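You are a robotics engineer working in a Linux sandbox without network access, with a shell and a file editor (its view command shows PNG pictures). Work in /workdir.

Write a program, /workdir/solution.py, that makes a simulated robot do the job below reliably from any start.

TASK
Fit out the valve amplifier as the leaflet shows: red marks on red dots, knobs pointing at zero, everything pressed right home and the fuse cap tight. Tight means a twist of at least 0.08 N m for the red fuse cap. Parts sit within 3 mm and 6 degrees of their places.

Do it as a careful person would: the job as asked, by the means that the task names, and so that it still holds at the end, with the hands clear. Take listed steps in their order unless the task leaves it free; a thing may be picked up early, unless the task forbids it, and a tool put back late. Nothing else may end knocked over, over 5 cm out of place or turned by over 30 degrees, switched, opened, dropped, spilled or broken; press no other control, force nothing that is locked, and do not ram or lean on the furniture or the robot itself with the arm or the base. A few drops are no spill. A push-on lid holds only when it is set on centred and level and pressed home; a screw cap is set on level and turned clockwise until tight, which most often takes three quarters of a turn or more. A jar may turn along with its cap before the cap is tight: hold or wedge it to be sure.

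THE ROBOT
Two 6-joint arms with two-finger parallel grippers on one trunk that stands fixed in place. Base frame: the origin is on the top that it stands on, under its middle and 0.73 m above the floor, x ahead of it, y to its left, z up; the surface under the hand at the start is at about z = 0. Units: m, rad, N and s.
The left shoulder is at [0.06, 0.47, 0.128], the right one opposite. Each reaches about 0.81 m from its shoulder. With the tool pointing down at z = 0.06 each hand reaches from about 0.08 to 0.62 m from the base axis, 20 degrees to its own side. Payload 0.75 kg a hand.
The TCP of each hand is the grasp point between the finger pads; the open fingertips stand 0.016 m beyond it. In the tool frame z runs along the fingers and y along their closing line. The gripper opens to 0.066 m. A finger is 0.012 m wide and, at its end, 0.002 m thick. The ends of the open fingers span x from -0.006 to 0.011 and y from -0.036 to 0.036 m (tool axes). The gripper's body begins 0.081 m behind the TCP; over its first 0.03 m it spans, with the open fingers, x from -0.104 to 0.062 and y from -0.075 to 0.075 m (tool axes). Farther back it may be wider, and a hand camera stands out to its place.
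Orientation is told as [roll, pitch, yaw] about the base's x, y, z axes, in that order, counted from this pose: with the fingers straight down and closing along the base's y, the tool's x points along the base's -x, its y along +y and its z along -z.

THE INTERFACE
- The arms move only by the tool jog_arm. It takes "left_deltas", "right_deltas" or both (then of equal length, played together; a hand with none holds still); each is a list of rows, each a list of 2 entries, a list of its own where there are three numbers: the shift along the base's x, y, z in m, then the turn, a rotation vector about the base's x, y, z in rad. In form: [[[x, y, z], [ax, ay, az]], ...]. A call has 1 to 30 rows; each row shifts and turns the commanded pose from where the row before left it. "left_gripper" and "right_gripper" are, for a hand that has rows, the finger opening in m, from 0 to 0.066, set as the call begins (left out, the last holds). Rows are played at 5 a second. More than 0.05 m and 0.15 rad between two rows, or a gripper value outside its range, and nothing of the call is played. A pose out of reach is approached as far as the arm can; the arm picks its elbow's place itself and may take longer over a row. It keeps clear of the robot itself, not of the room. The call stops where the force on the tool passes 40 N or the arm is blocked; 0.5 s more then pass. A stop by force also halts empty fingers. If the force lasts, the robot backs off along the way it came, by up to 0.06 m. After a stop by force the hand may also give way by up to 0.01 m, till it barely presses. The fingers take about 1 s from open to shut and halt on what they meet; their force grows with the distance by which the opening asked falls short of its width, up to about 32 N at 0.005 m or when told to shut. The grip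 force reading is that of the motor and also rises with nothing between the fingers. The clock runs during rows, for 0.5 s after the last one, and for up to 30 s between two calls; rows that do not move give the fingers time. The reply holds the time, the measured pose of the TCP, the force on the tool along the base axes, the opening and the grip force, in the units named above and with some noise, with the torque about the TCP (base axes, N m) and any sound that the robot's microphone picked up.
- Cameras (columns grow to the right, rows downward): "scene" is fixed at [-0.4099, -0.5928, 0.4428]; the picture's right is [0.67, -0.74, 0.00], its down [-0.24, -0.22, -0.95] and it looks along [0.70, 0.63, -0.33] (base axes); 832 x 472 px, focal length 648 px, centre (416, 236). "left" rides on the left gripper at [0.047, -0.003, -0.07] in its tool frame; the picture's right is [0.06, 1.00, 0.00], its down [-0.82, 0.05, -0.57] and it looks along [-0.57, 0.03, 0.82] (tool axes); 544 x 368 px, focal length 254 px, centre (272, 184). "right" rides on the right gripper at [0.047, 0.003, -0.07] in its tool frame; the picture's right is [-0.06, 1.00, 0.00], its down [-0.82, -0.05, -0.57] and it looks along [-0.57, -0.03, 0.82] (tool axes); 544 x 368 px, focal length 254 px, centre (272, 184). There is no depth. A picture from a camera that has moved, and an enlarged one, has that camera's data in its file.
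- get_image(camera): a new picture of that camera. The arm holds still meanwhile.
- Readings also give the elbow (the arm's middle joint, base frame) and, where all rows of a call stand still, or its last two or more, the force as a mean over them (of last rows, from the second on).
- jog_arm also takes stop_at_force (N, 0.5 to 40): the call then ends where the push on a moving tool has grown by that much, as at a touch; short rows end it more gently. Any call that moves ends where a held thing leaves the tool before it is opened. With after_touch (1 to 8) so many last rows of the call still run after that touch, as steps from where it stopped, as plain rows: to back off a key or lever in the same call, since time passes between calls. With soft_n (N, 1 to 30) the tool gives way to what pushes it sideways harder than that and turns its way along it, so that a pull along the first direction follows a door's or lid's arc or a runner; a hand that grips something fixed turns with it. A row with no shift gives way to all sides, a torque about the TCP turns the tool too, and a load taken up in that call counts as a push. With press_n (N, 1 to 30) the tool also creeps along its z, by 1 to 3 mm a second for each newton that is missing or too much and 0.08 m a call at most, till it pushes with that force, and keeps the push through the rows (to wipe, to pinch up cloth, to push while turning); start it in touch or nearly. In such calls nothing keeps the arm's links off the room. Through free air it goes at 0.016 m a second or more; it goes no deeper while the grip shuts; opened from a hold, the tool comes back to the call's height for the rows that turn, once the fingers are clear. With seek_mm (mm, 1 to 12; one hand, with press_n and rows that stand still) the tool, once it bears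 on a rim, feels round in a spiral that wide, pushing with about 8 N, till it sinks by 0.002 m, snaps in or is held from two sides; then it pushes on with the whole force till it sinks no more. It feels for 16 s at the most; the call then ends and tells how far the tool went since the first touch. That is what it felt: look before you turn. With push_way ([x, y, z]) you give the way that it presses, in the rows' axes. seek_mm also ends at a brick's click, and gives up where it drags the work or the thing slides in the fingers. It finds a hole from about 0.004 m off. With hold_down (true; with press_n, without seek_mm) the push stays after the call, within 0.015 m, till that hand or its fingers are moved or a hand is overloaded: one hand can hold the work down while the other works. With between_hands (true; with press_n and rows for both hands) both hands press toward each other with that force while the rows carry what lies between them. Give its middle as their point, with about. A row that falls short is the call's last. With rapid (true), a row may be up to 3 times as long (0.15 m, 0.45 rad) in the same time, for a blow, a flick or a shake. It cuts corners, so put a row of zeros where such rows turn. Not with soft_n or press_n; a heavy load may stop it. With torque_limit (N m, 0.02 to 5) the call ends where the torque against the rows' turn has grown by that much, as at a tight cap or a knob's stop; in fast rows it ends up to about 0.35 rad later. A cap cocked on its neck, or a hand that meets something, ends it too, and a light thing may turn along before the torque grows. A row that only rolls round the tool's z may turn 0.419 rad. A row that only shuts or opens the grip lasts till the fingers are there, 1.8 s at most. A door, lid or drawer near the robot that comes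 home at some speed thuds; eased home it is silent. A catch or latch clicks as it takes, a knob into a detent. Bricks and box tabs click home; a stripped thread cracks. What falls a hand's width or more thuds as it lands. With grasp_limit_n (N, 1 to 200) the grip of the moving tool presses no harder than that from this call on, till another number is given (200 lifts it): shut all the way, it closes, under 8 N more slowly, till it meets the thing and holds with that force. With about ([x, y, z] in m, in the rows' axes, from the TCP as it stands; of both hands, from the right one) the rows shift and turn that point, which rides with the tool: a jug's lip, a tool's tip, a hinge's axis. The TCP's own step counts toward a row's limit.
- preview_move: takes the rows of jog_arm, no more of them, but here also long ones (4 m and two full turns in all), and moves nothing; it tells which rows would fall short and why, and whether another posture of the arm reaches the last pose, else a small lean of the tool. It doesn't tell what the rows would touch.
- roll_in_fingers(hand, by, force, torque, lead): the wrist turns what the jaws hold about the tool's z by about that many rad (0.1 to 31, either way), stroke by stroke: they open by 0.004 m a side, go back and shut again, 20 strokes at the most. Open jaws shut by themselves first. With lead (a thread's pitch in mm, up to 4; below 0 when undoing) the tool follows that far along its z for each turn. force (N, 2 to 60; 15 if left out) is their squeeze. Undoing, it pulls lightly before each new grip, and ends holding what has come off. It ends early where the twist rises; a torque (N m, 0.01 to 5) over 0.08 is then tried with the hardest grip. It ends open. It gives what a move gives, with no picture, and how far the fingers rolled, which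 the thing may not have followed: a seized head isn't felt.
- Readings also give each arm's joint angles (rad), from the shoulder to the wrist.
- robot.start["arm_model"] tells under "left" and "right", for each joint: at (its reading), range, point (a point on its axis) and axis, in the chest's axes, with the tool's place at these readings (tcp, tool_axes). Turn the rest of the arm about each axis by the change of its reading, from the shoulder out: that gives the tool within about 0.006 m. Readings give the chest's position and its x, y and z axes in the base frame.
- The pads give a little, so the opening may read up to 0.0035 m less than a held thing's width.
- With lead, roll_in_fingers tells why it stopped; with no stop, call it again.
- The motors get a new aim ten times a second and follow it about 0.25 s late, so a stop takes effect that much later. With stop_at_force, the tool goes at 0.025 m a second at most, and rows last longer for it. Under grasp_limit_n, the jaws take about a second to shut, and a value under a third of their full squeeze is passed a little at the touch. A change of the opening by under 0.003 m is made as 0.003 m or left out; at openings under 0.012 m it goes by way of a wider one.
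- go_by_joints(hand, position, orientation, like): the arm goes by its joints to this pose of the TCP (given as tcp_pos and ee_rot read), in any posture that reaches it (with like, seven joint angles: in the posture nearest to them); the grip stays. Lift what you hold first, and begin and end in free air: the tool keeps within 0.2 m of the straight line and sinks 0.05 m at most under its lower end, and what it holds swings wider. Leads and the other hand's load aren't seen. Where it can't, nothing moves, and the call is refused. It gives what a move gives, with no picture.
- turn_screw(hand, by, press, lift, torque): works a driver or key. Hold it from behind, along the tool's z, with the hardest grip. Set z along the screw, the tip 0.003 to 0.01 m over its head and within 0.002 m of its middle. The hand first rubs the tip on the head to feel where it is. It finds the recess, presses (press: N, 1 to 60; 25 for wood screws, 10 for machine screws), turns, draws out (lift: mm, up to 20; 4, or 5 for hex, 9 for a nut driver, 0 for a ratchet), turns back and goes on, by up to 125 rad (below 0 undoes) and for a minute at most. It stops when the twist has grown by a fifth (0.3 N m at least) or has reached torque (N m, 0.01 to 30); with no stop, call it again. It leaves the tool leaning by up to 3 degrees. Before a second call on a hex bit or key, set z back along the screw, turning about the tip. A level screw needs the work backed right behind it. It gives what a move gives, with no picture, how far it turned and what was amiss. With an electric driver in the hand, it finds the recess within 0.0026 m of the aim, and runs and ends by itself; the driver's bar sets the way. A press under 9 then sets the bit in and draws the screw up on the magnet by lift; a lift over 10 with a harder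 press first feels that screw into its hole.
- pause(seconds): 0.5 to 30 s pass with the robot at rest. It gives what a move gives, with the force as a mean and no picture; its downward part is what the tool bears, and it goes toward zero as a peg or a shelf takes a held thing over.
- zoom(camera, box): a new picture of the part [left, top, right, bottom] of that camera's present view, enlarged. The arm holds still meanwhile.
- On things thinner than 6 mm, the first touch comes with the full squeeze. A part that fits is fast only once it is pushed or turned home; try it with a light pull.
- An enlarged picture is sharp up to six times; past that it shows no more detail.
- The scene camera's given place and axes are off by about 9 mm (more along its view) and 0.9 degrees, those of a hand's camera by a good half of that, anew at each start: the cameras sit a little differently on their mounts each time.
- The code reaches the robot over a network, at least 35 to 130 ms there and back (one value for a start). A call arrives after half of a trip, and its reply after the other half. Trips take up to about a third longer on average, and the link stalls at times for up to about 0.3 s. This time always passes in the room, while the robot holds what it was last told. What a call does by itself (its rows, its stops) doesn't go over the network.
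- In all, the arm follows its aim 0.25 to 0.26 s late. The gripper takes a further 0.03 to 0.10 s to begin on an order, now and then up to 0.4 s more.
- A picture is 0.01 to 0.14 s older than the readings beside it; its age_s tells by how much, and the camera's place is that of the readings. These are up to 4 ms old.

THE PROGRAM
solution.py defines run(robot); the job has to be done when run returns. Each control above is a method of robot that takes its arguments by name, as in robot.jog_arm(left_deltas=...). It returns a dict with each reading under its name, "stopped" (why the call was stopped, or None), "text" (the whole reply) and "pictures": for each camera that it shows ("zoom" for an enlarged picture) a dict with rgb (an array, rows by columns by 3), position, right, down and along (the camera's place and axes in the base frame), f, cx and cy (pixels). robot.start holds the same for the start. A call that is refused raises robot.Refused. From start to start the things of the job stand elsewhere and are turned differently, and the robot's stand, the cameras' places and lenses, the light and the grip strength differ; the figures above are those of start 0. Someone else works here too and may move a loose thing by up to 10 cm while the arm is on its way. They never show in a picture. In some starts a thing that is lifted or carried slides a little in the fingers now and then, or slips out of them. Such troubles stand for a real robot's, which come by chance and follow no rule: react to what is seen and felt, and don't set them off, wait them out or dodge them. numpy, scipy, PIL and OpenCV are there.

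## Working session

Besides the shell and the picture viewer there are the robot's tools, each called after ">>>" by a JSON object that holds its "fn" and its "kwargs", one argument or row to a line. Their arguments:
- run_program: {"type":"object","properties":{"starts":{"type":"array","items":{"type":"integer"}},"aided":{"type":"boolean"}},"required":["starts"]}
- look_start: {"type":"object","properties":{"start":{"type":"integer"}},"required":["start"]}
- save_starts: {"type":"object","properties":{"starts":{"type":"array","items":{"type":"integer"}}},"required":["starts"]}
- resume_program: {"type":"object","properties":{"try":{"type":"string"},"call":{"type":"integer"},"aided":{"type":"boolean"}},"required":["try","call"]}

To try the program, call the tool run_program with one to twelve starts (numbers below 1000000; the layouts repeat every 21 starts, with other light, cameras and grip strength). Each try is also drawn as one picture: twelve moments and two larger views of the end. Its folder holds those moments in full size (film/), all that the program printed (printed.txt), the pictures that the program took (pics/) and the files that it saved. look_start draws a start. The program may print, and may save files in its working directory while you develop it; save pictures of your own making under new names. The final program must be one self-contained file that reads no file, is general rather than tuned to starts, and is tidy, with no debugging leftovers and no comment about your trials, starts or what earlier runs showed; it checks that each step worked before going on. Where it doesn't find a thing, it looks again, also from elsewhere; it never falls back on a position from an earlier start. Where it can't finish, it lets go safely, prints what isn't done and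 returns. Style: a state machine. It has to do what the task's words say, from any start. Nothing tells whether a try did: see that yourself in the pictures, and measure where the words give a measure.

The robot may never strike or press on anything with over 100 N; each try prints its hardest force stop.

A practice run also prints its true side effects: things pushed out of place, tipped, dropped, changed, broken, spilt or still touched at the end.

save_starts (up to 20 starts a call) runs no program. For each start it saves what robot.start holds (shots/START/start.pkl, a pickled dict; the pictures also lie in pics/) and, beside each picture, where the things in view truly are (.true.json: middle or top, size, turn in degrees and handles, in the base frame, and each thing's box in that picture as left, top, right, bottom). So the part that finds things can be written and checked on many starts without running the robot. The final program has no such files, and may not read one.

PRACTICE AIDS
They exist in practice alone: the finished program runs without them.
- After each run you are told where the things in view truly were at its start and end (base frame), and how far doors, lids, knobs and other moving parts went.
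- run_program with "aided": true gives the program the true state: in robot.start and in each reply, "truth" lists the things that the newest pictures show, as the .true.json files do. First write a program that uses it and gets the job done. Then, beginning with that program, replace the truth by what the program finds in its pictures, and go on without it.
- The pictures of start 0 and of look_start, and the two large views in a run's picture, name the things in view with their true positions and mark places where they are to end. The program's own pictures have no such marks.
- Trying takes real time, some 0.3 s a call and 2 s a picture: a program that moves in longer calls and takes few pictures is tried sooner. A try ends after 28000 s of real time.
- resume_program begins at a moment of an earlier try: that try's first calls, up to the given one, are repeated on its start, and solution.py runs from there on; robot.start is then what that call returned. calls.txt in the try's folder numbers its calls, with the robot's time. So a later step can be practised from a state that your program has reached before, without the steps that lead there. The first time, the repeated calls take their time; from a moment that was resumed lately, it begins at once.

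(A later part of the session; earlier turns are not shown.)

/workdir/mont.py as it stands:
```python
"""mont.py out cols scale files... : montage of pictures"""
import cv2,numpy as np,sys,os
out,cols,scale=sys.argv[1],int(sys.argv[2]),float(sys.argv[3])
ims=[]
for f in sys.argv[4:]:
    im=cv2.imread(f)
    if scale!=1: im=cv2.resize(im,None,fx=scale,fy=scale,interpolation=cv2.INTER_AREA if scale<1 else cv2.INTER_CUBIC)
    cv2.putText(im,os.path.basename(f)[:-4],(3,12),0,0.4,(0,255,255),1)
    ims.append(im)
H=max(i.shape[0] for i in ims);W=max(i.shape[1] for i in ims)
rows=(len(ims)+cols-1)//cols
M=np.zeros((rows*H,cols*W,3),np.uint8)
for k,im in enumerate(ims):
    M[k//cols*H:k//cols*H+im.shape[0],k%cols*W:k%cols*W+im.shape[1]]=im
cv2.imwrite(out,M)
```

```bash
cd /workdir; cat src/74_planning.py src/80_handling.py src/84_inserting.py
```

```text
# ------------------------------------------------------------------------------------------------
# Planning a part's way home. Where no one grip suits both ends, the part is set down on the way
# (a valve in the block, anything else on the table) and taken again, by either hand.
# ------------------------------------------------------------------------------------------------

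STAND_OFF = 0.06
LEG_COST = 1.5


def hold_costs(cell, arm, thing, places, grips, rise):
    """How ill each grip suits the thing at each place: places by grips, infinite where it can't be done.

    The hand has to be able to come and go along its fingers, and to lift the thing by the rise.
    """
    at = places[:, None] @ np.array([grip.pose for grip in grips])
    costs = np.full(at.shape[:2], np.inf)
    rows, columns = np.nonzero(np.isfinite(arm.solve(at, 0.03)[..., 0]))
    at = at[rows, columns]
    joints = arm.solve(np.array([at, shift(UP * rise) @ at, at @ shift(-UP * STAND_OFF)]), 0.03)
    fine = np.ptp(joints, axis=0).max(-1) < 0.9
    gaps = np.array([grip.gap for grip in grips])[columns]
    for gap in np.unique(gaps):
        some = fine & (gaps == gap)
        room = arm_clearance(arm, joints[:, some], cell.furniture(thing), gap).min(0)
        over_table = arm_clearance(arm, joints[0, some], [TABLE], gap)
        leeway = arm.leeway(joints[:, some]).min(0)
        awkward = np.maximum(1 - leeway / 0.25, 0) ** 2 + np.maximum(1 - room / 0.012, 0) * 1.5
        costs[rows[some], columns[some]] = np.where((room > 1.5 * MM) & (over_table > 0.5 * MM), awkward, np.inf)
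    return costs + [grip.cost for grip in grips]


def fitting_costs(cell, arm, thing, step, grips):
    """As hold_costs, at the step's homes. It helps if the hand's own camera sees the red mark."""
    poses = np.array([grip.pose for grip in grips])
    costs = 0.5 * np.array([grip.cost for grip in grips])
    if thing.kind in PLUG_INS:
        costs += 0.25 * (1 + unit(place(poses, CAMERA_ON_TOOL)[:, :2])[:, 1])
    if thing.kind is CAP:
        costs += np.where(poses[:, 2, 2] > -np.cos(5 * DEG), np.inf, 0)
    rise = thing.kind.depth + thing.kind.headroom
    return costs + hold_costs(cell, arm, thing, cell.chassis @ step.homes, grips, rise)


def resting_places(cell, thing):
    """The poses in which the thing can be set down."""
    others = [other.middle for other in cell.things if other is not thing and other.kind.holds]
    if thing.kind in PLUG_INS:
        holes = [hole for block in cell.of_kind(VALVE_BLOCK) for hole in moved(flattened(block.pose), BLOCK_HOLES)
                 if all(length((hole - middle)[:2]) > 0.03 for middle in others)]
        return np.array([shift(hole) @ turn("z", yaw) @ shift([0, -MM, 0]) for hole in holes for yaw in circle(24)])
    if thing.kind is FUSE:
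        return np.array([block.pose @ shift(UP * 5 * MM) @ turn("z", yaw)
                         for block in cell.of_kind(FUSE_BLOCK) for yaw in circle(12)])
    x, y, yaw = grid(np.arange(0.11, 0.52, 0.03), np.arange(-0.33, 0.34, 0.03), circle(12))
    poses = on_table(x, y, yaw) @ thing.kind.stances[0].pose
    free = clearance(*placed_balls(poses, thing.kind.balls), cell.furniture(thing)) > 0.022
    chosen = np.flatnonzero(free)
    return poses[np.random.default_rng(0).permutation(chosen)[:400]]


def cheapest(grips, costs, count):
    return [grips[index] for index in np.argsort(costs)[:count] if np.isfinite(costs[index])]


class Plan:
    """The places where a part could be set down, and what it costs to get it home from each."""

    def __init__(self, cell, thing, step):
        self.cell, self.thing, self.step = cell, thing, step
        self.rests = resting_places(cell, thing).reshape(-1, 4, 4)
        self.remaining = None

    def costs_from_rests(self):
        if self.remaining is None:
            grips = grips_for(Thing(self.thing.kind, np.eye(4)))
            tables, endings = [], []
            for arm in self.cell.arms:
                costs = fitting_costs(self.cell, arm, self.thing, self.step, grips).min(0)
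                useful = cheapest(grips, costs, 30) + cheapest(grips, [grip.cost for grip in grips], 72)[::6]
                tables.append(hold_costs(self.cell, arm, self.thing, self.rests, useful, STAND_OFF))
                endings.append(fitting_costs(self.cell, arm, self.thing, self.step, useful).min(0))
            table, ending = np.hstack(tables), np.concatenate(endings)
            for _ in range(2):
                self.remaining = LEG_COST + (table + ending).min(1)
                ending = np.minimum(ending, (table + self.remaining[:, None]).min(0, initial=np.inf))
        return self.remaining

    def endings(self, arm, grips, by_way_of_rests):
        """For each grip, the cost of going on to each home, and then to each resting place."""
        costs = fitting_costs(self.cell, arm, self.thing, self.step, grips)
        if not by_way_of_rests:
            return costs
        via = hold_costs(self.cell, arm, self.thing, self.rests, grips, STAND_OFF) + self.costs_from_rests()[:, None]
        return np.vstack([costs, via])

    def choose_grip(self):
        """The arm and the grip with which to take the part from where it rests."""
        grips, options = grips_for(self.thing), []
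        for by_way_of_rests in (False, True):
            for arm in self.cell.arms:
                first = hold_costs(self.cell, arm, self.thing, self.thing.pose[None], grips, STAND_OFF)[0]
                order = np.argsort(first)[:min(np.isfinite(first).sum(), 60 if by_way_of_rests else len(grips))]
                if len(order):
                    total = first[order] + self.endings(arm, [grips[index] for index in order], by_way_of_rests).min(0)
                    options.append((total.min(), arm, grips[order[total.argmin()]]))
            cost, arm, grip = min(options, key=lambda option: option[0], default=(np.inf, None, None))
            if cost < LEG_COST + 0.3:
                break
        if not np.isfinite(cost):
            raise Setback(f"no hand can take the {self.thing.kind.name} from where it is")
        trace("grip", cost=cost, arm=arm, grip=grip)
        return arm, grip

    def choose_place(self, arm):
        """Where the held part is to go: its home in the chassis frame and None, or None and a resting pose."""
        costs = self.endings(arm, [arm.grip], self.remaining is not None)[:, 0]
        if not np.isfinite(costs.min()):
            costs = self.endings(arm, [arm.grip], True)[:, 0]
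        if not np.isfinite(costs.min()):
            raise Setback(f"there is no place for the {self.thing.kind.name} as it is held")
        index = costs.argmin() - len(self.step.turns)
        trace("place", cost=costs.min(), index=index)
        return (self.step.homes[index], None) if index < 0 else (None, self.rests[index])
# ------------------------------------------------------------------------------------------------
# Looking closely, taking and setting down
# ------------------------------------------------------------------------------------------------

def close_look(cell, arm, thing, margin=0.02):
    """A picture enlarged round a thing at rest."""
    corners = moved(thing.pose, np.vstack([solid.balls()[:, :3] for solid in thing.kind.solids]))
    view = arm.look(corners, margin)
    return view.without(arm.carried().bodies) if arm.held else view


def go_and_look(cell, arm, thing, tilts, liking=None):
    """Looks at a thing from close by; liking rates the directions (from the thing) to look from."""
    distance = max(0.2, 2.0 * length(np.ptp(thing.kind.shape.corners, axis=0)))
    joints, far, tilt, azimuth = vantages(arm, thing.middle, distance * np.array([1, 1.3]), DEG * np.array(tilts))
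    if not len(joints):
        raise Setback(f"the {arm.name} camera cannot get at the {thing.kind.name}")
    points = moved(thing.pose, thing.kind.balls[:, :3])
    points = points[points[:, 2] > floor_under(thing)][::max(1, len(points) // 12)]
    costs = 0.12 * travel(arm.joints, joints) + far - 2 * cell.sees(arm, joints, points, thing).mean(1)
    costs += tilt if liking is None else -liking(-pointing(azimuth, tilt, 0)[:, :3, 2])
    cell.go_to_best(arm, joints, costs)
    return close_look(cell, arm, thing, 0.03)


def locate(cell, arm, thing):
    """Finds the thing's pose from above; returns the view."""
    tall = upright(thing.pose) and thing.kind in (*PLUG_INS, FUSE)
    view = go_and_look(cell, arm, thing, (45, 55) if tall else (5, 20, 35, 50))
    fit = find_near([view], thing.kind, thing.middle, 0.016)
    trace("locate", view=view, thing=thing, fit=fit)
    if fit.score < GOOD_FIT:
        raise Missing(thing)
    thing.pose = fit.pose
    return view


def find_mark(cell, arm, thing, view):
    """Finds how a part is turned about its axis, from as many sides as it takes."""
    shape, views = thing.kind.shape, [view]
    facing = place(thing.pose @ turn("z", circle(36)), [0, -1, 0]) - place(thing.pose)
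    unseen = np.ones(len(facing))
    for _ in range(4):
        turned = Thing(thing.kind, best_turn(views, shape, thing.pose, floor_under(thing)))
        fit = fit_resting(views, turned, (2 * MM, 1.2 * MM), marks=True)
        trace("mark", view=views[-1], thing=thing, fit=fit)
        if mark_shown(fit, shape):
            thing.pose = fit.pose
            return True
        unseen *= np.where(facing @ unit(place(views[-1].pose) - thing.middle) > 0.4, 0.2, 1.0)
        views.append(go_and_look(cell, arm, thing, (20, 35, 50, 60),
                                 lambda ways: 4 * (ways @ facing.T > 0.45) @ unseen / unseen.sum()))
    return False


def regrip(thing, grip):
    """The grip on a thing whose pose has been corrected, still closing level."""
    grips = [other for other in grips_for(thing) if (other.width, other.height) == (grip.width, grip.height)]
    return min(grips, key=lambda other: length(numbers(inverse(other.pose) @ grip.pose)))


def take(cell, arm, thing, grip):
    """Takes hold of a thing at rest, after a last look from just before it, and lifts it."""
    cell.park(cell.other(arm))
    for _ in range(3):
        cell.go(arm, arm.reach(thing.pose @ grip.pose @ shift(-UP * STAND_OFF)), WIDE_OPEN)
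        view = close_look(cell, arm, thing, 0.012)
        fit = fit_resting([view], thing, (5 * MM, 3 * MM, 1.5 * MM), 4 * MM)
        trace("last look", view=view, thing=thing, fit=fit)
        if fit.score < GOOD_FIT:
            raise Missing(thing)
        strayed, thing.pose = length(place(fit.pose) - place(thing.pose)), fit.pose
        if strayed < 6 * MM:
            break
    target = thing.pose @ grip.pose
    onward = target[:3, 2]
    arm.line(shift(-onward * 0.025) @ target, gap=grip.gap)
    arm.line(target, 0.15)
    arm.settle(target, onward, tolerance=1.2 * MM, tries=2)
    arm.set_gap(0.0)
    trace("closed", arm=arm, thing=thing, grip=grip, target=target)
    if not grip.width - 6 * MM < arm.opening < grip.width + 3 * MM:
        raise Setback(f"the fingers shut to {arm.opening / MM:.0f} mm on the {thing.kind.name}")
    arm.held, arm.grip = thing, copy.copy(grip)
    arm.grip.pose = inverse(thing.pose) @ arm.tool
    arm.line(shift(UP * STAND_OFF) @ arm.tool, 0.2)
    check_hold(arm)


def check_hold(arm):
    """Finds with the hand's own camera how the part sits in the fingers."""
    thing = arm.carried()
    if arm.has_lost_hold():
        raise Setback(f"the {thing.kind.name} slipped out of the fingers")
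    view = arm.look(moved(thing.pose, thing.kind.balls[:, :3]), 0.01)
    fit = fit_held([view], thing, arm.grip, (2.5 * MM, 1.5 * MM, MM), slack=0.1)
    slid = fit_held([view], thing, arm.grip, (5 * MM, 3 * MM, 1.5 * MM, MM))
    trace("slid", score=slid.score, kept=fit.score)
    if slid.score > fit.score + 0.08:
        fit = slid
    trace("held", view=view, thing=thing, fit=fit, arm=arm)
    if fit.score >= GOOD_FIT:
        arm.grip.pose = inverse(fit.pose) @ arm.tool


def let_go(arm):
    """Opens the fingers and draws them back."""
    arm.carried()
    gap, arm.held = arm.grip.gap, None
    arm.set_gap(gap)
    arm.line(arm.tool @ shift(-UP * STAND_OFF), 0.2)


def set_down(cell, arm, rest):
    """Sets the held part down in a resting pose."""
    thing = arm.held
    cell.go(arm, arm.reach(shift(UP * STAND_OFF) @ rest @ arm.grip.pose))
    check_hold(arm)
    sunk = max(thing.kind.stances[0].floor - moved(rest, thing.kind.shape.corners)[:, 2].min(), 0)
    foot = place(inverse(arm.grip.pose), UP * thing.kind.shape.corners[:, 2].min())
    above = shift(UP * (sunk + 5 * MM)) @ rest @ arm.grip.pose
    arm.line(above, 0.15)
    arm.settle(above, -UP, foot)
    trace("above rest", arm=arm, thing=thing, rest=rest)
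    left = arm.push(shift(-UP * 4 * MM) @ rest @ arm.grip.pose, -UP, foot, lambda _: 4.0)
    arm.relax(-UP)
    if left > 8 * MM:
        arm.line(shift(UP * 0.03) @ arm.tool, 0.15)
        raise Setback(f"the {thing.kind.name} met something {left / MM - 4:.0f} mm above its resting place")
    let_go(arm)
    thing.pose = rest
# ------------------------------------------------------------------------------------------------
# Fitting a part to the chassis. One hand holds it, and both cameras see it with the chassis.
# ------------------------------------------------------------------------------------------------

HOVER, OVERSHOOT = 4 * MM, 3 * MM


class Insertion:
    def __init__(self, cell, arm, home):
        self.cell, self.arm, self.home = cell, arm, home
        self.watcher, self.thing, self.kind = cell.other(arm), arm.held, arm.held.kind
        self.chassis = cell.chassis
        self.tip = UP * self.kind.shape.corners[:, 2].min()

    def tool_at(self, height):
        return self.chassis @ shift(UP * height) @ self.home @ self.arm.grip.pose

    @property
    def down(self):
        return -self.chassis[:3, 2]

    @property
    def foot(self):
        """The part's lowest point in the tool's frame."""
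        return place(inverse(self.arm.grip.pose), self.tip)

    def arrive(self):
        """Brings the part over its place, and the other camera to where it can watch."""
        cell, arm = self.cell, self.arm
        cell.park(self.watcher)
        cell.go(arm, arm.reach(self.tool_at(self.kind.depth + self.kind.headroom)))
        check_hold(arm)
        stops = [arm.joints, *arm.reach(np.array([self.tool_at(0), self.tool_at(0) @ shift(-UP * STAND_OFF)]))]
        holder = [solid for joints in stops for solid in arm_solids(arm, joints)]
        home = self.chassis @ self.home
        points = moved(home, self.kind.balls[:, :3] * [1, 1, 0] + UP * (self.kind.depth + HOVER))
        points = np.unique(points.round(3), axis=0)
        joints, far, tilt, azimuth = vantages(self.watcher, place(home, UP * 0.02), [0.2, 0.25, 0.31, 0.38, 0.45],
                                              DEG * np.array([35, 45, 55, 65]), circle(24), circle(8))
        hiders = arm_solids(arm, arm.reach(self.tool_at(self.kind.depth)))
        part = cell.sees(self.watcher, joints, points, more=hiders).mean(1)
        marks = cell.sees(self.watcher, joints, moved(self.chassis, SPOT_PLACES[::2] + UP * 2 * MM), more=hiders).mean(1)
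        front = np.cos(azimuth - heading(home) - np.pi / 2) * (self.kind in PLUG_INS)
        own_sight = unit(place(home) - place(self.tool_at(self.kind.depth), CAMERA_ON_TOOL))
        alike = np.maximum(pointing(azimuth, tilt, 0)[:, :3, 2] @ own_sight - 0.65, 0)
        costs = 3 * far + 1.5 * np.abs(tilt - 55 * DEG) + 5 * alike - 3 * part - 1.5 * marks - 0.3 * front
        cell.go_to_best(self.watcher, joints, costs + 0.05 * travel(self.watcher.joints, joints), holder)

    def registered_view(self, arm):
        """A view of the part's place, and the chassis as that camera sees it."""
        home = self.chassis @ self.home
        near = SPOT_PLACES[np.argsort(length(SPOT_PLACES - place(self.home)))[:26]]
        points = np.vstack([moved(self.chassis, near), moved(self.thing.pose, self.kind.balls[:, :3]), place(home)])
        view = arm.look(points, 0.008)
        if arm is not self.arm:
            view.blot(finger_corners(self.arm.tool, self.arm.opening))
        others = [body for thing in self.cell.things if thing.home is not None and thing is not self.thing
                  for body in thing.bodies]
        bare = view.without(others + self.thing.bodies)
        chassis, seen = track_chassis(bare, self.chassis, CALIBRATED)
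        if self.kind in (FUSE, CAP):
            holder = chassis @ shift([*FUSE_HOLDER, PLATE])
            fit = fit_outlines([bare], HOLDER_SHAPE.body, holder, holder, [2 * MM, 2 * MM, 0.5 * MM, 1e-4, 1e-4, 1e-4],
                               (3 * MM, 1.5 * MM))
            trace("holder", view=bare, fit=fit, thing=Thing(Kind("holder", HOLDER_SHAPE, [], [], ()), holder))
            if fit.score >= GOOD_FIT:
                return view, fit.pose @ inverse(holder) @ chassis, len(seen) + 6
        return view, chassis, len(seen)

    def measure(self, reaches=(3 * MM, 1.5 * MM, MM)):
        """Finds the part and the chassis anew; returns the part's pose in the frame of its home."""
        self.arm.carried()
        (own, own_chassis, own_count), (side, side_chassis, side_count) = map(self.registered_view, (self.arm, self.watcher))
        if max(own_count, side_count) < 8:
            raise Missing(None)
        self.chassis = own_chassis if own_count >= 6 else side_chassis
        self.cell.set_chassis(flattened(self.chassis))
        views = [own, side.taken_from(self.chassis @ inverse(side_chassis) @ side.pose)][:2 if side_count >= 6 else 1]
        fit = fit_held(views, self.thing, self.arm.grip, reaches)
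        error = inverse(self.chassis @ self.home) @ fit.pose
        trace("measure", views=views, thing=self.thing, fit=fit, counts=(own_count, side_count), error=error, arm=self.arm,
              chassis=self.chassis)
        if fit.score < 0.8 * GOOD_FIT:
            raise Setback(f"the {self.kind.name} does not show where the fingers should hold it")
        self.thing.pose = fit.pose
        self.arm.grip.pose = inverse(fit.pose) @ self.arm.tool
        return error

    def align(self):
        """Brings the part's tip just over its place."""
        self.measure((5 * MM, 3 * MM, 1.5 * MM))
        height = self.kind.depth + HOVER
        self.arm.line(self.tool_at(self.kind.depth + self.kind.headroom - 5 * MM), 0.15)
        self.arm.line(self.tool_at(height), 0.12)
        for _ in range(5):
            self.arm.settle(self.tool_at(height), self.down, self.foot, 0.7 * MM)
            error = self.measure()
            if length(place(error, self.tip)[:2]) < 1.0 * MM and lean(error) < 1.5 * DEG and abs(heading(error)) < 2 * DEG:
                return

    def press(self):
        """Pushes the part in; returns how far short of home it stopped."""
        def allowed(left):
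            return min(self.kind.push, 12.0) if left - OVERSHOOT > self.kind.depth - 2.5 * MM else self.kind.push

        left = self.arm.push(self.tool_at(-OVERSHOOT), self.down, self.foot, allowed)
        self.arm.relax(self.down)
        return left - OVERSHOOT
```

```bash
cd /workdir; cat exp/harness.py; echo ------; cat solution.py; echo -----; cat build.py exp/dev.py; echo ----; cat exp/t13.py
```

```text
import sys; sys.path[:0]=['/workdir','/workdir/exp']
import core
from core import *
from dev import *
import os
NAMES={'small valve':SMALL_VALVE,'large valve':LARGE_VALVE,'blue can capacitor':CAPACITOR,'red fuse cap':CAP,'large cream knob':LARGE_KNOB,'small cream knob':SMALL_KNOB,'valve guard':GUARD,'beech valve block':VALVE_BLOCK,'beech fuse block':FUSE_BLOCK,'ceramic fuse':FUSE,'leaflet':LEAFLET}
COL={'dark':(0,255,0),'bright':(0,200,255),'red':(255,255,0),'blue':(255,255,0),'wood':(0,80,255),'cream':(255,0,255),'any':(255,0,255)}
class T: n=0; robot=None; f=None
def shot(v,tag,pieces=None,pose=None,label='',floor=-1,chassis=None):
    im=np.ascontiguousarray((255*(v.rgb/255)**0.75*(0.75+0.25*v.free[...,None])).astype(np.uint8))
    def dot(p,c,r=0.7): cv2.circle(im,(int(p[0]*16),int(p[1]*16)),int(r*16),c,-1,cv2.LINE_AA,4)
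    if pieces:
        L=outline(v,pieces,pose,2*MM,floor=floor)
        for p,o in zip(L.pixels,L.owners): dot(p,COL[pieces[o].look])
    if chassis is not None:
        for p in v.project(moved(chassis,SPOT_PLACES)):
            if abs(p).max()<2000: dot(p,(255,128,0))
    T.n+=1; cv2.putText(im,'%d %s %s'%(T.n,tag,label),(3,14),0,0.5,(255,255,0),1,cv2.LINE_AA)
    os.makedirs('t',exist_ok=True); cv2.imwrite('t/%03d.jpg'%T.n,im[...,::-1],[1,88]); return T.n
def keep(**k):
    if T.f is None: T.f=open('records.pkl','wb')
    pickle.dump(k,T.f); T.f.flush()
def n6(pose): x=numbers(pose); return np.r_[x[:3]*1000,np.degrees(x[3:])].round(1)
def now(): return '[%d|%.0f]'%(len(T.robot.calls),T.robot.t)
def trace(tag,**k):
    if 'fit' in k:
        f,th=k['fit'],k['thing']; views=k.get('views') or [k['view']]
        pieces=th.kind.shape.pieces if len(f.support)==len(th.kind.shape.pieces) else th.kind.shape.body
        ns=[shot(v,tag,pieces,f.pose,'%s %.2f'%(th.kind.name,f.score),chassis=k.get('chassis')) for v in views]
        arm=k.get('arm')
        keep(tag=tag,n=ns,views=[pack(v) for v in views],kind=th.kind.name,prior=th.pose,pose=f.pose,score=f.score,grip=arm and arm.grip and vars(arm.grip).copy(),chassis=k.get('chassis'))
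        extra=''
        if tag=='measure': extra=' counts %s ERR %s'%(k['counts'],n6(k['error']@shift(UP*th.kind.shape.corners[:,2].min())))
        if tag=='mark': i=len(th.kind.shape.body); extra=' mark %.2f %.0f'%(f.support[i],f.amount[i]*1000)
        P(now(),tag,ns,th.kind.name,'%.2f'%f.score,'d',n6(inverse(th.pose)@f.pose),extra)
    elif tag=='push':
        a=k['arm']; P('   push F%.0f left %.1f'%(k['force'],k['left']*1000),(k['miss']*1000).round(1),a.reading('wrist_force'),k['reply']['stopped'] or '',k['reply'].get('heard') or '')
    elif tag=='grip':
        g=k['grip']; z=g.pose[:3,2]; P(now(),'grip',k['arm'].name,'cost %.2f h%.0f w%.0f tilt %.0f eye'%(k['cost'],g.height*1000,g.width*1000,np.degrees(np.arccos(-z[2]))),(place(g.pose@k['arm'].mount)*1000).round())
    elif tag=='closed':
        a=k['arm']; P(now(),'closed %.1f F %.1f miss'%(a.opening*1000,a.reading('finger_force')),n6(inverse(k['target'])@a.tool))
    elif tag=='above rest':
        a=k['arm']; P(now(),tag,n6(inverse(k['rest'])@a.carried().pose))
    else: P(now(),tag,{a:(round(float(b),3) if isinstance(b,(float,np.floating)) else b) for a,b in k.items()})
core.trace=trace
def seed(cell,truth):
    cell.things=[]
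    for t in truth:
        if t['name'] in NAMES:
            k=NAMES[t['name']]; st=k.stances[t['tilt']>45]
            cell.things.append(Thing(k,on_table(*t['centre'][:2],np.radians(t['yaw']))@st.pose))
    cell.unseen=[box([0,-0.8,0],[0.8,-0.375,0.035]),box([0.44,-0.8,0],[0.8,-0.42,0.15])]
def restore(robot,path):
    T.robot=robot; S=pickle.load(open('/workdir/runs/%s/state.pkl'%path,'rb')); now_=robot.start; robot.start=S['start']
    c=Cell(robot); c.link.readings=now_
    for a,(o,m,l) in zip(c.arms,S['cal']): a.offsets,a.mount,a.lead=o,m,l
    c.chassis=S['chassis']; seed(c,S['truth']); return c,S
def simple_step(c,step,thing=None):
    thing=thing or min([t for t in c.of_kind(step.kind) if t.home is None],key=lambda t:lean(t.pose))
    for leg in range(4):
        checkpoint(c); P(now(),"CHECKPOINT",step.kind.name)
        arm=c.nearest(thing.middle); c.park(c.other(arm))
        for b in c.of_kind(VALVE_BLOCK)*(step.kind in PLUG_INS and leg==0): locate(c,arm,b)
        v=locate(c,arm,thing)
        if thing.kind.shape.marks: P('mark found',find_mark(c,arm,thing,v))
        t0=time.process_time(); plan=Plan(c,thing,step); arm,grip=plan.choose_grip(); P('plan cpu',time.process_time()-t0)
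        take(c,arm,thing,grip)
        home,rest=plan.choose_place(arm)
        if home is None: set_down(c,arm,rest); continue
        ins=Insertion(c,arm,home); ins.arrive(); ins.align(); P('short',ins.press()); ins.measure()
        if step.kind is CAP:
            r=c.link.call('roll_in_fingers',hand=arm.name,by=9.0,force=20,torque=0.12,lead=1.5); P(r['text'])
        let_go(arm); thing.home=home; c.set_chassis(c.chassis)
        shot(close_look(c,ins.watcher,thing),'after',thing.kind.shape.pieces,thing.pose)
        return
import copyreg
KINDS={k.name:k for k in NAMES.values()}
def kind_named(n): return KINDS[n]
copyreg.pickle(Kind,lambda k:(kind_named,(k.name,)))
def link_from(r): l=Link.__new__(Link); l.snaps=0; l.readings=r; return l
copyreg.pickle(Link,lambda l:(link_from,(slim(l.readings),)))
def checkpoint(obj,name=None):
    os.makedirs('cp',exist_ok=True); pickle.dump(obj,open('cp/%s.pkl'%(name or len(T.robot.calls)+T.base),'wb'))
T.base=0
def now(): return '[%d|%.0f]'%(len(T.robot.calls)+T.base,T.robot.t)
def resume(robot,run,call):
    T.robot=robot; T.base=call; obj=pickle.load(open('/workdir/runs/%s/cp/%d.pkl'%(run,call),'rb'))
    getattr(obj,'cell',obj).link.robot=robot; return obj
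_go=Cell.go
def go(self,arm,goal,*a,**k):
    try: return _go(self,arm,goal,*a,**k)
    except Setback as e: P(now(),'GO FAILED',e,goal); checkpoint((self,arm,goal),'go%d'%len(T.robot.calls)); raise
Cell.go=go
import traceback
def try_steps(c,idx):
    for i in idx:
        try: simple_step(c,STEPS[i])
        except Exception:
            P(now(),'STEP FAILED',i,traceback.format_exc())
            for a in c.arms:
                try:
                    a.line(shift(UP*0.04)@a.tool)
                    if a.held:
                        th=a.held; pl=Plan(c,th,STEPS[i]); costs=hold_costs(c,a,th,pl.rests,[a.grip],STAND_OFF)[:,0]; set_down(c,a,pl.rests[costs.argmin()])
                except Exception: P('recover failed',traceback.format_exc()); a.held=None; a.set_gap(0.066)
------
import sys; sys.path[:0]=['/workdir','/workdir/exp']
from harness import *
def tr(c,arm): 
    arm.look(); return [(t['centre'],t['yaw'],t['tilt']) for k in ['red fuse cap'] for t in T.robot.truth.get(k,[])],[(t['centre'],t['yaw']) for t in T.robot.truth['amplifier chassis']]
@guarded
def run(robot):
    ins=resume(robot,'023_start24',207); arm=ins.arm; c=ins.cell; c.link.readings=robot.start
    arm.held=None; arm.set_gap(0.030)
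    z=PLATE+0.010
    for stroke in range(3):
        tool=ins.chassis@shift([*FUSE_HOLDER,z+0.020])@turn('y',np.pi)@turn('z',circle(12))
        J=arm.solve(tool); j=J[np.isfinite(J[:,0])][0]; j0=j.copy(); j0[5]=arm.joints[5]; j[5]=-2.9
        P('clear',(arm_clearance(arm,np.array([[*j[:5],a] for a in circle(12)]),[s.at(c.chassis) for s in CHASSIS_SOLIDS],0.03)*1000).round())
        arm.follow([j0],0.2); arm.follow([j]); arm.settle(tool_pose(arm.side,j),-UP); P('miss',n6(inverse(tool_pose(arm.side,j))@arm.tool))
        arm.set_gap(0); P('closed',arm.opening,arm.reading('moment'),tr(c,arm))
        j=arm.joints; t0=arm.tool; aim=arm.aim_for(j,arm.lead)
        for k in range(12):
            rows=[[(-UP*0.0001).tolist(),(aim[:3,2]*0.12).tolist()]]*4
            r=arm.jog(rows)
            P(now(),k,'roll %.2f'%(arm.joints[5]-j[5]),'M %.2f'%(arm.reading('moment')@arm.tool[:3,2]),'F',arm.reading('wrist_force'),((place(arm.tool)-place(t0))*1000).round(1),r.get('heard'),r['stopped'],tr(c,arm) if k%2 else '')
        arm.set_gap(0.030); z-=0.0015
        arm.lead=arm.lead+0*j; arm.line(shift(UP*0.004)@arm.tool,0.1)
-----
import glob,sys
src='\n\n'.join(open(f).read() for f in sorted(glob.glob('/workdir/src/*.py')))
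open('/workdir/core.py','w').write(src)
if len(sys.argv)>1: open('/workdir/solution.py','w').write(src)
print(len(src.splitlines()),'lines')
import sys; sys.path[:0]=['/workdir']
import numpy as np, pickle, time, builtins
np.set_printoptions(precision=2,suppress=True,linewidth=200)
_f=None
def P(*a):
    global _f
    if _f is None: _f=open('log.txt','w')
    builtins.print(*a,file=_f,flush=True)
def slim(r): return {k:v for k,v in r.items() if k not in('pictures','arm_model')}
class Spy:
    """wraps the robot: logs all calls, keeps truth"""
    def __init__(s,robot): s.r=robot; s.start=robot.start; s.Refused=robot.Refused; s.calls=[]; s.truth={}; s.note(robot.start); s.hook=None; s.t=robot.start.get('t',0)
    def note(s,r):
        by={}
        for t in r.get('truth') or []: by.setdefault(t['name'],[]).append(t)
        s.truth.update(by); s.fresh=by
    def __getattr__(s,name):
        f=getattr(s.r,name)
        def g(**k):
            r=f(**k); s.calls.append((name,k,slim(r))); s.note(r); s.t=r.get('t',s.t)
            if s.hook: s.hook(name,k,r)
            return r
        return g
    def save(s): pickle.dump(s.calls,open('calls.pkl','wb'))
def pack(v,**k):
    return dict(rgb=v.rgb.astype(np.uint8),focal=v.focal,centre=v.centre,size=v.size,name=v.arm.name,motors=v.motors,opening=v.opening,tool=v.tool,pose=v.pose,free=v.free,**k)
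def guarded(f):
    import traceback
    def run(robot):
        robot=Spy(robot)
        try: f(robot)
        except Exception: P(traceback.format_exc()); builtins.print('EXC',traceback.format_exc().splitlines()[-1])
        finally: robot.save()
    return run
----
from off import *
from harness import NAMES
import core
def tr(tag,**k): print('  ',[q.name for q in k['kinds']],np.sort(k['scores'],1)[:,::-1][:,:4].round(2).tolist())
core.trace=tr
def surveys():
    for r in ('016_start21','016_start24'):
        S=pickle.load(open('/workdir/runs/%s/state.pkl'%r,'rb')); yield r,[unpack(d) for d in S['views']],S['chassis'],S['truth']
ims=[]
for r,V,ch,truth in surveys():
    V=[v.without([s.corners for s in [*ROBOT_BODY,*(s.at(ch) for s in CHASSIS_SOLIDS)]]) for v in V]
    t0=time.time(); things,cl=take_stock(V,[]); print(time.time()-t0)
    for th in things:
        T=[np.array(t['centre']) for t in truth if NAMES.get(t['name']) is th.kind] or [np.array([9,9,9])]
        print(th.kind.name,(min((th.middle-c for c in T),key=length)*1000).round(),end='; ')
    M=[seen_from_above(v,0.008) for v in V]; im=np.exp(sum(m[0] for m in M)/(sum(m[1] for m in M)[...,None]+1e-6))*100
    im=cv2.resize(np.clip(im,0,255).astype(np.uint8),None,fx=2.5,fy=2.5)
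    for s,col in [(s,(255,0,0) if s.half[2]>0.1 else (255,255,0)) for s in cl]+[(s,(0,255,0)) for t in things for s in t.solids[:1]]:
        p=((s.corners[:,:2]-[MAP_XS[0],MAP_YS[0]])/MAP_CELL+0.5)*2.5; cv2.polylines(im,[cv2.convexHull(p.astype(np.int32))],True,col,1)
    ims.append(im)
sheet('a.png',ims,4)
```

View /workdir/start0/pics/000_scene.png

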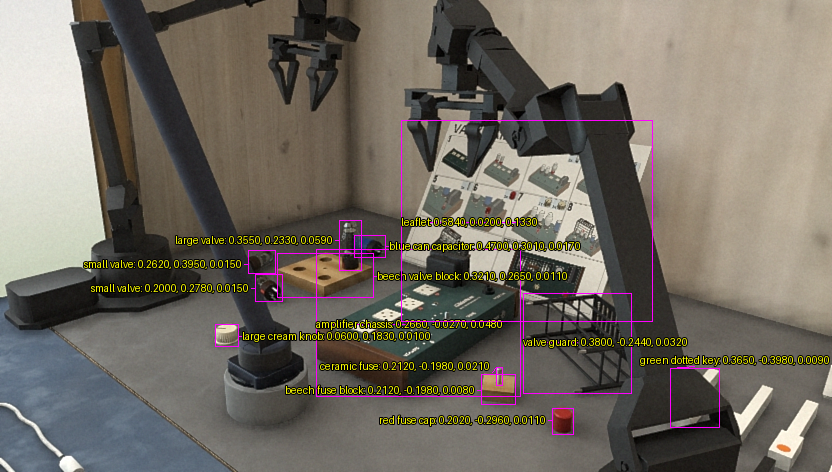

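```bash
cd /workdir; ls runs; cat lg.py; cat sh.sh; cat exp/off.py; cat exp/ed.py; for r in runs/02[0-2]*; do echo $r; wc -l $r/log.txt; done
```

```text
003_start2
004_start5
005_start5
006_start14
006_start5
006_start6
007_start5
007_start9
008_start3
008_start8
009_start3
010_start3
011_start3
012_start2
012_start3
013_start2
014_start2
014_start3
015_start3
016_start21
016_start24
017_start24
018_start24
019_start24
020_start24
021_start24
022_start24
023_start24
024_start24
import sys,re
L=open('/workdir/runs/%s/log.txt'%sys.argv[1]).read().splitlines(); a=int(sys.argv[2]) if len(sys.argv)>2 else 0; b=int(sys.argv[3]) if len(sys.argv)>3 else 10**9
o=[];cur=0;push=[]
for l in L:
    m=re.match(r'\[(\d+)\|',l)
    if m: cur=int(m[1])
    if not a<=cur<=b: continue
    m=re.match(r'\s+push F(\d+) left (\S+) \[(.*?)\] \[(.*?)\](.*)',l)
    if m: push.append('%s:%.0f%s'%(m[2],float(m[4].split()[2]),'!'+m[5].strip()[:20] if m[5].strip() else '')); continue
    if push: o.append('   push '+' '.join(push)); push=[]
    if l.startswith(('  ','plan cpu','mark found','Traceback')) and 'File' not in l: continue
    o.append(re.sub(r'\s+',' ',l).replace('[ ','[').replace(' ]',']')[:170])
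if push: o.append('   push '+' '.join(push))
print('\n'.join(o))
#!/bin/bash
# sh.sh run cols scale n1 n2 ... -> v/a.png
r=$1; c=$2; s=$3; shift 3; f=""; for n in "$@"; do f="$f $(printf 'runs/%s/t/%03d.jpg' $r $n)"; done; python3 mont.py v/a.png $c $s $f
import sys; sys.path[:0]=['/workdir','/workdir/exp']
from core import *
import pickle, time, json, glob
from PIL import Image
np.set_printoptions(precision=2,suppress=True,linewidth=200)
class FakeRobot:
    def __init__(s,start): s.start=start
def arms_for(start):
    link=Link(FakeRobot(start)); return link,{n:Arm(link,n) for n in SIDES}
def save(name,im): Image.fromarray(np.clip(im,0,255).astype(np.uint8)).save('/workdir/v/'+name)
def sheet(name,ims,cols,scale=1.0):
    ims=[cv2.resize(np.clip(i,0,255).astype(np.uint8),None,fx=scale,fy=scale,interpolation=cv2.INTER_AREA if scale<1 else cv2.INTER_CUBIC) for i in ims]
    h=max(i.shape[0] for i in ims); w=max(i.shape[1] for i in ims); rows=-(-len(ims)//cols)
    o=np.zeros((rows*h,cols*w,3),np.uint8)
    for k,i in enumerate(ims): o[k//cols*h:k//cols*h+i.shape[0],k%cols*w:k%cols*w+i.shape[1]]=i
    save(name,o)
def dots(im,px,col=(255,0,255),r=1):
    for p in np.reshape(px,(-1,2)):
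        if np.abs(p).max()<5000: cv2.circle(im,(int(p[0]*16),int(p[1]*16)),int(r*16),col,-1 if r<=1.5 else 1,cv2.LINE_AA,4)
def text(im,t,y=14,col=(255,255,0)): cv2.putText(im,str(t),(3,y),cv2.FONT_HERSHEY_SIMPLEX,0.5,col,1,cv2.LINE_AA)
def u8(v): return np.ascontiguousarray(np.clip(v.rgb,0,255).astype(np.uint8))
class _A:
    def __init__(s,n): s.name=n; s.side=SIDES[n]
def unpack(d):
    v=View.__new__(View); v.__dict__.update(d); v.rgb=d['rgb'].astype(np.float32); v.arm=_A(d['name']); v.smoothed={}; v.inner=cv2.erode(v.free,np.ones((7,7),np.uint8),borderValue=0); return v
def load(path): return [unpack(d) for d in pickle.load(open(path,'rb'))]
def rect(v,T,xr,yr,ppm=6,gamma=0.7,gridstep=5):
    """plane z=0 of pose T, mm ranges; x right, y up"""
    xs=np.arange(xr[0]*ppm,xr[1]*ppm)/ppm; ys=np.arange(yr[1]*ppm,yr[0]*ppm,-1)/ppm
    im=sample(v.rgb,v.project(moved(T,plane(xs*MM,ys*MM,0.0))),cv2.INTER_CUBIC)
    im=np.ascontiguousarray(np.clip(255*(np.clip(im,0,255)/255)**gamma*1.1,0,255).astype(np.uint8)); o=im.copy()
    for x in range(-300,300,gridstep):
        if xr[0]<x<xr[1]:
            c=int((x-xr[0])*ppm); cv2.line(o,(c,0),(c,im.shape[0]),(0,255,255) if x%(2*gridstep)==0 else (0,120,160),1)
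            if x%(2*gridstep)==0: cv2.putText(im,str(x),(c+1,10),0,0.35,(255,255,0),1,cv2.LINE_AA); cv2.putText(o,str(x),(c+1,10),0,0.35,(255,255,0),1,cv2.LINE_AA)
        if yr[0]<x<yr[1]:
            c=int((yr[1]-x)*ppm); cv2.line(o,(0,c),(im.shape[1],c),(0,255,255) if x%(2*gridstep)==0 else (0,120,160),1)
            if x%(2*gridstep)==0: cv2.putText(im,str(x),(1,c-1),0,0.35,(255,255,0),1,cv2.LINE_AA); cv2.putText(o,str(x),(1,c-1),0,0.35,(255,255,0),1,cv2.LINE_AA)
    return cv2.addWeighted(im,0.7,o,0.3,0)

COL={'dark':(0,255,0),'bright':(0,200,255),'red':(255,255,0),'blue':(255,255,0),'wood':(0,80,255),'cream':(255,0,255),'any':(255,0,255)}
def overlay(v,pieces,pose,floor=-1,im=None,gamma=0.75):
    if im is None: im=np.ascontiguousarray((255*(v.rgb/255)**gamma).astype(np.uint8))
    L=outline(v,pieces,pose,1.5*MM,floor=floor)
    for p,o in zip(L.pixels,L.owners): dots(im,p,COL[pieces[o].look],0.7)
    return im
def records(*runs):
    for r in runs:
        with open('/workdir/runs/%s/records.pkl'%r,'rb') as f:
            while True:
                try: d=pickle.load(f)
                except Exception: break
                d['run']=r; yield d
KIND={k.name:k for k in (SMALL_VALVE,LARGE_VALVE,CAPACITOR,FUSE,CAP,LARGE_KNOB,SMALL_KNOB,GUARD,VALVE_BLOCK,FUSE_BLOCK,LEAFLET)}
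def n6(pose): x=numbers(pose); return np.r_[x[:3]*1000,np.degrees(x[3:])].round(1)
def crop(v,im,pts,pad=0.25,size=360):
    p=v.project(pts); lo,hi=p.min(0),p.max(0); c=(lo+hi)/2; h=(hi-lo).max()*(0.5+pad); s=size/(2*h)
    M=np.float32([[s,0,size/2-s*c[0]],[0,s,size/2-s*c[1]]]); return cv2.warpAffine(im,M,(size,size),flags=cv2.INTER_CUBIC),M
def closeup(v,shape,pose,floor=-1,size=360,label='',pieces=None,gamma=0.7):
    im,M=crop(v,(255*(v.rgb/255)**gamma).astype(np.uint8),moved(pose,shape.corners),0.12,size); pieces=pieces or shape.pieces
    L=outline(v,pieces,pose,2.0*MM,floor=floor)
    for p,o in zip(L.pixels@M[:,:2].T+M[:,2],L.owners): dots(im,p,COL[pieces[o].look],0.9)
    text(im,label); return im
def sub(f,a,b,cnt=1):
    f='/workdir/'+(f if '/' in f else 'src/'+f); s=open(f).read(); assert a in s,(f,a); open(f,'w').write(s.replace(a,b,cnt))
def between(f,a,b,new):
    f='/workdir/'+(f if '/' in f else 'src/'+f); s=open(f).read(); i=s.index(a); j=s.index(b,i) if b else len(s); open(f,'w').write(s[:i]+new+s[j:])
runs/020_start24
134 runs/020_start24/log.txt
runs/021_start24
36 runs/021_start24/log.txt
runs/022_start24
338 runs/022_start24/log.txt
```

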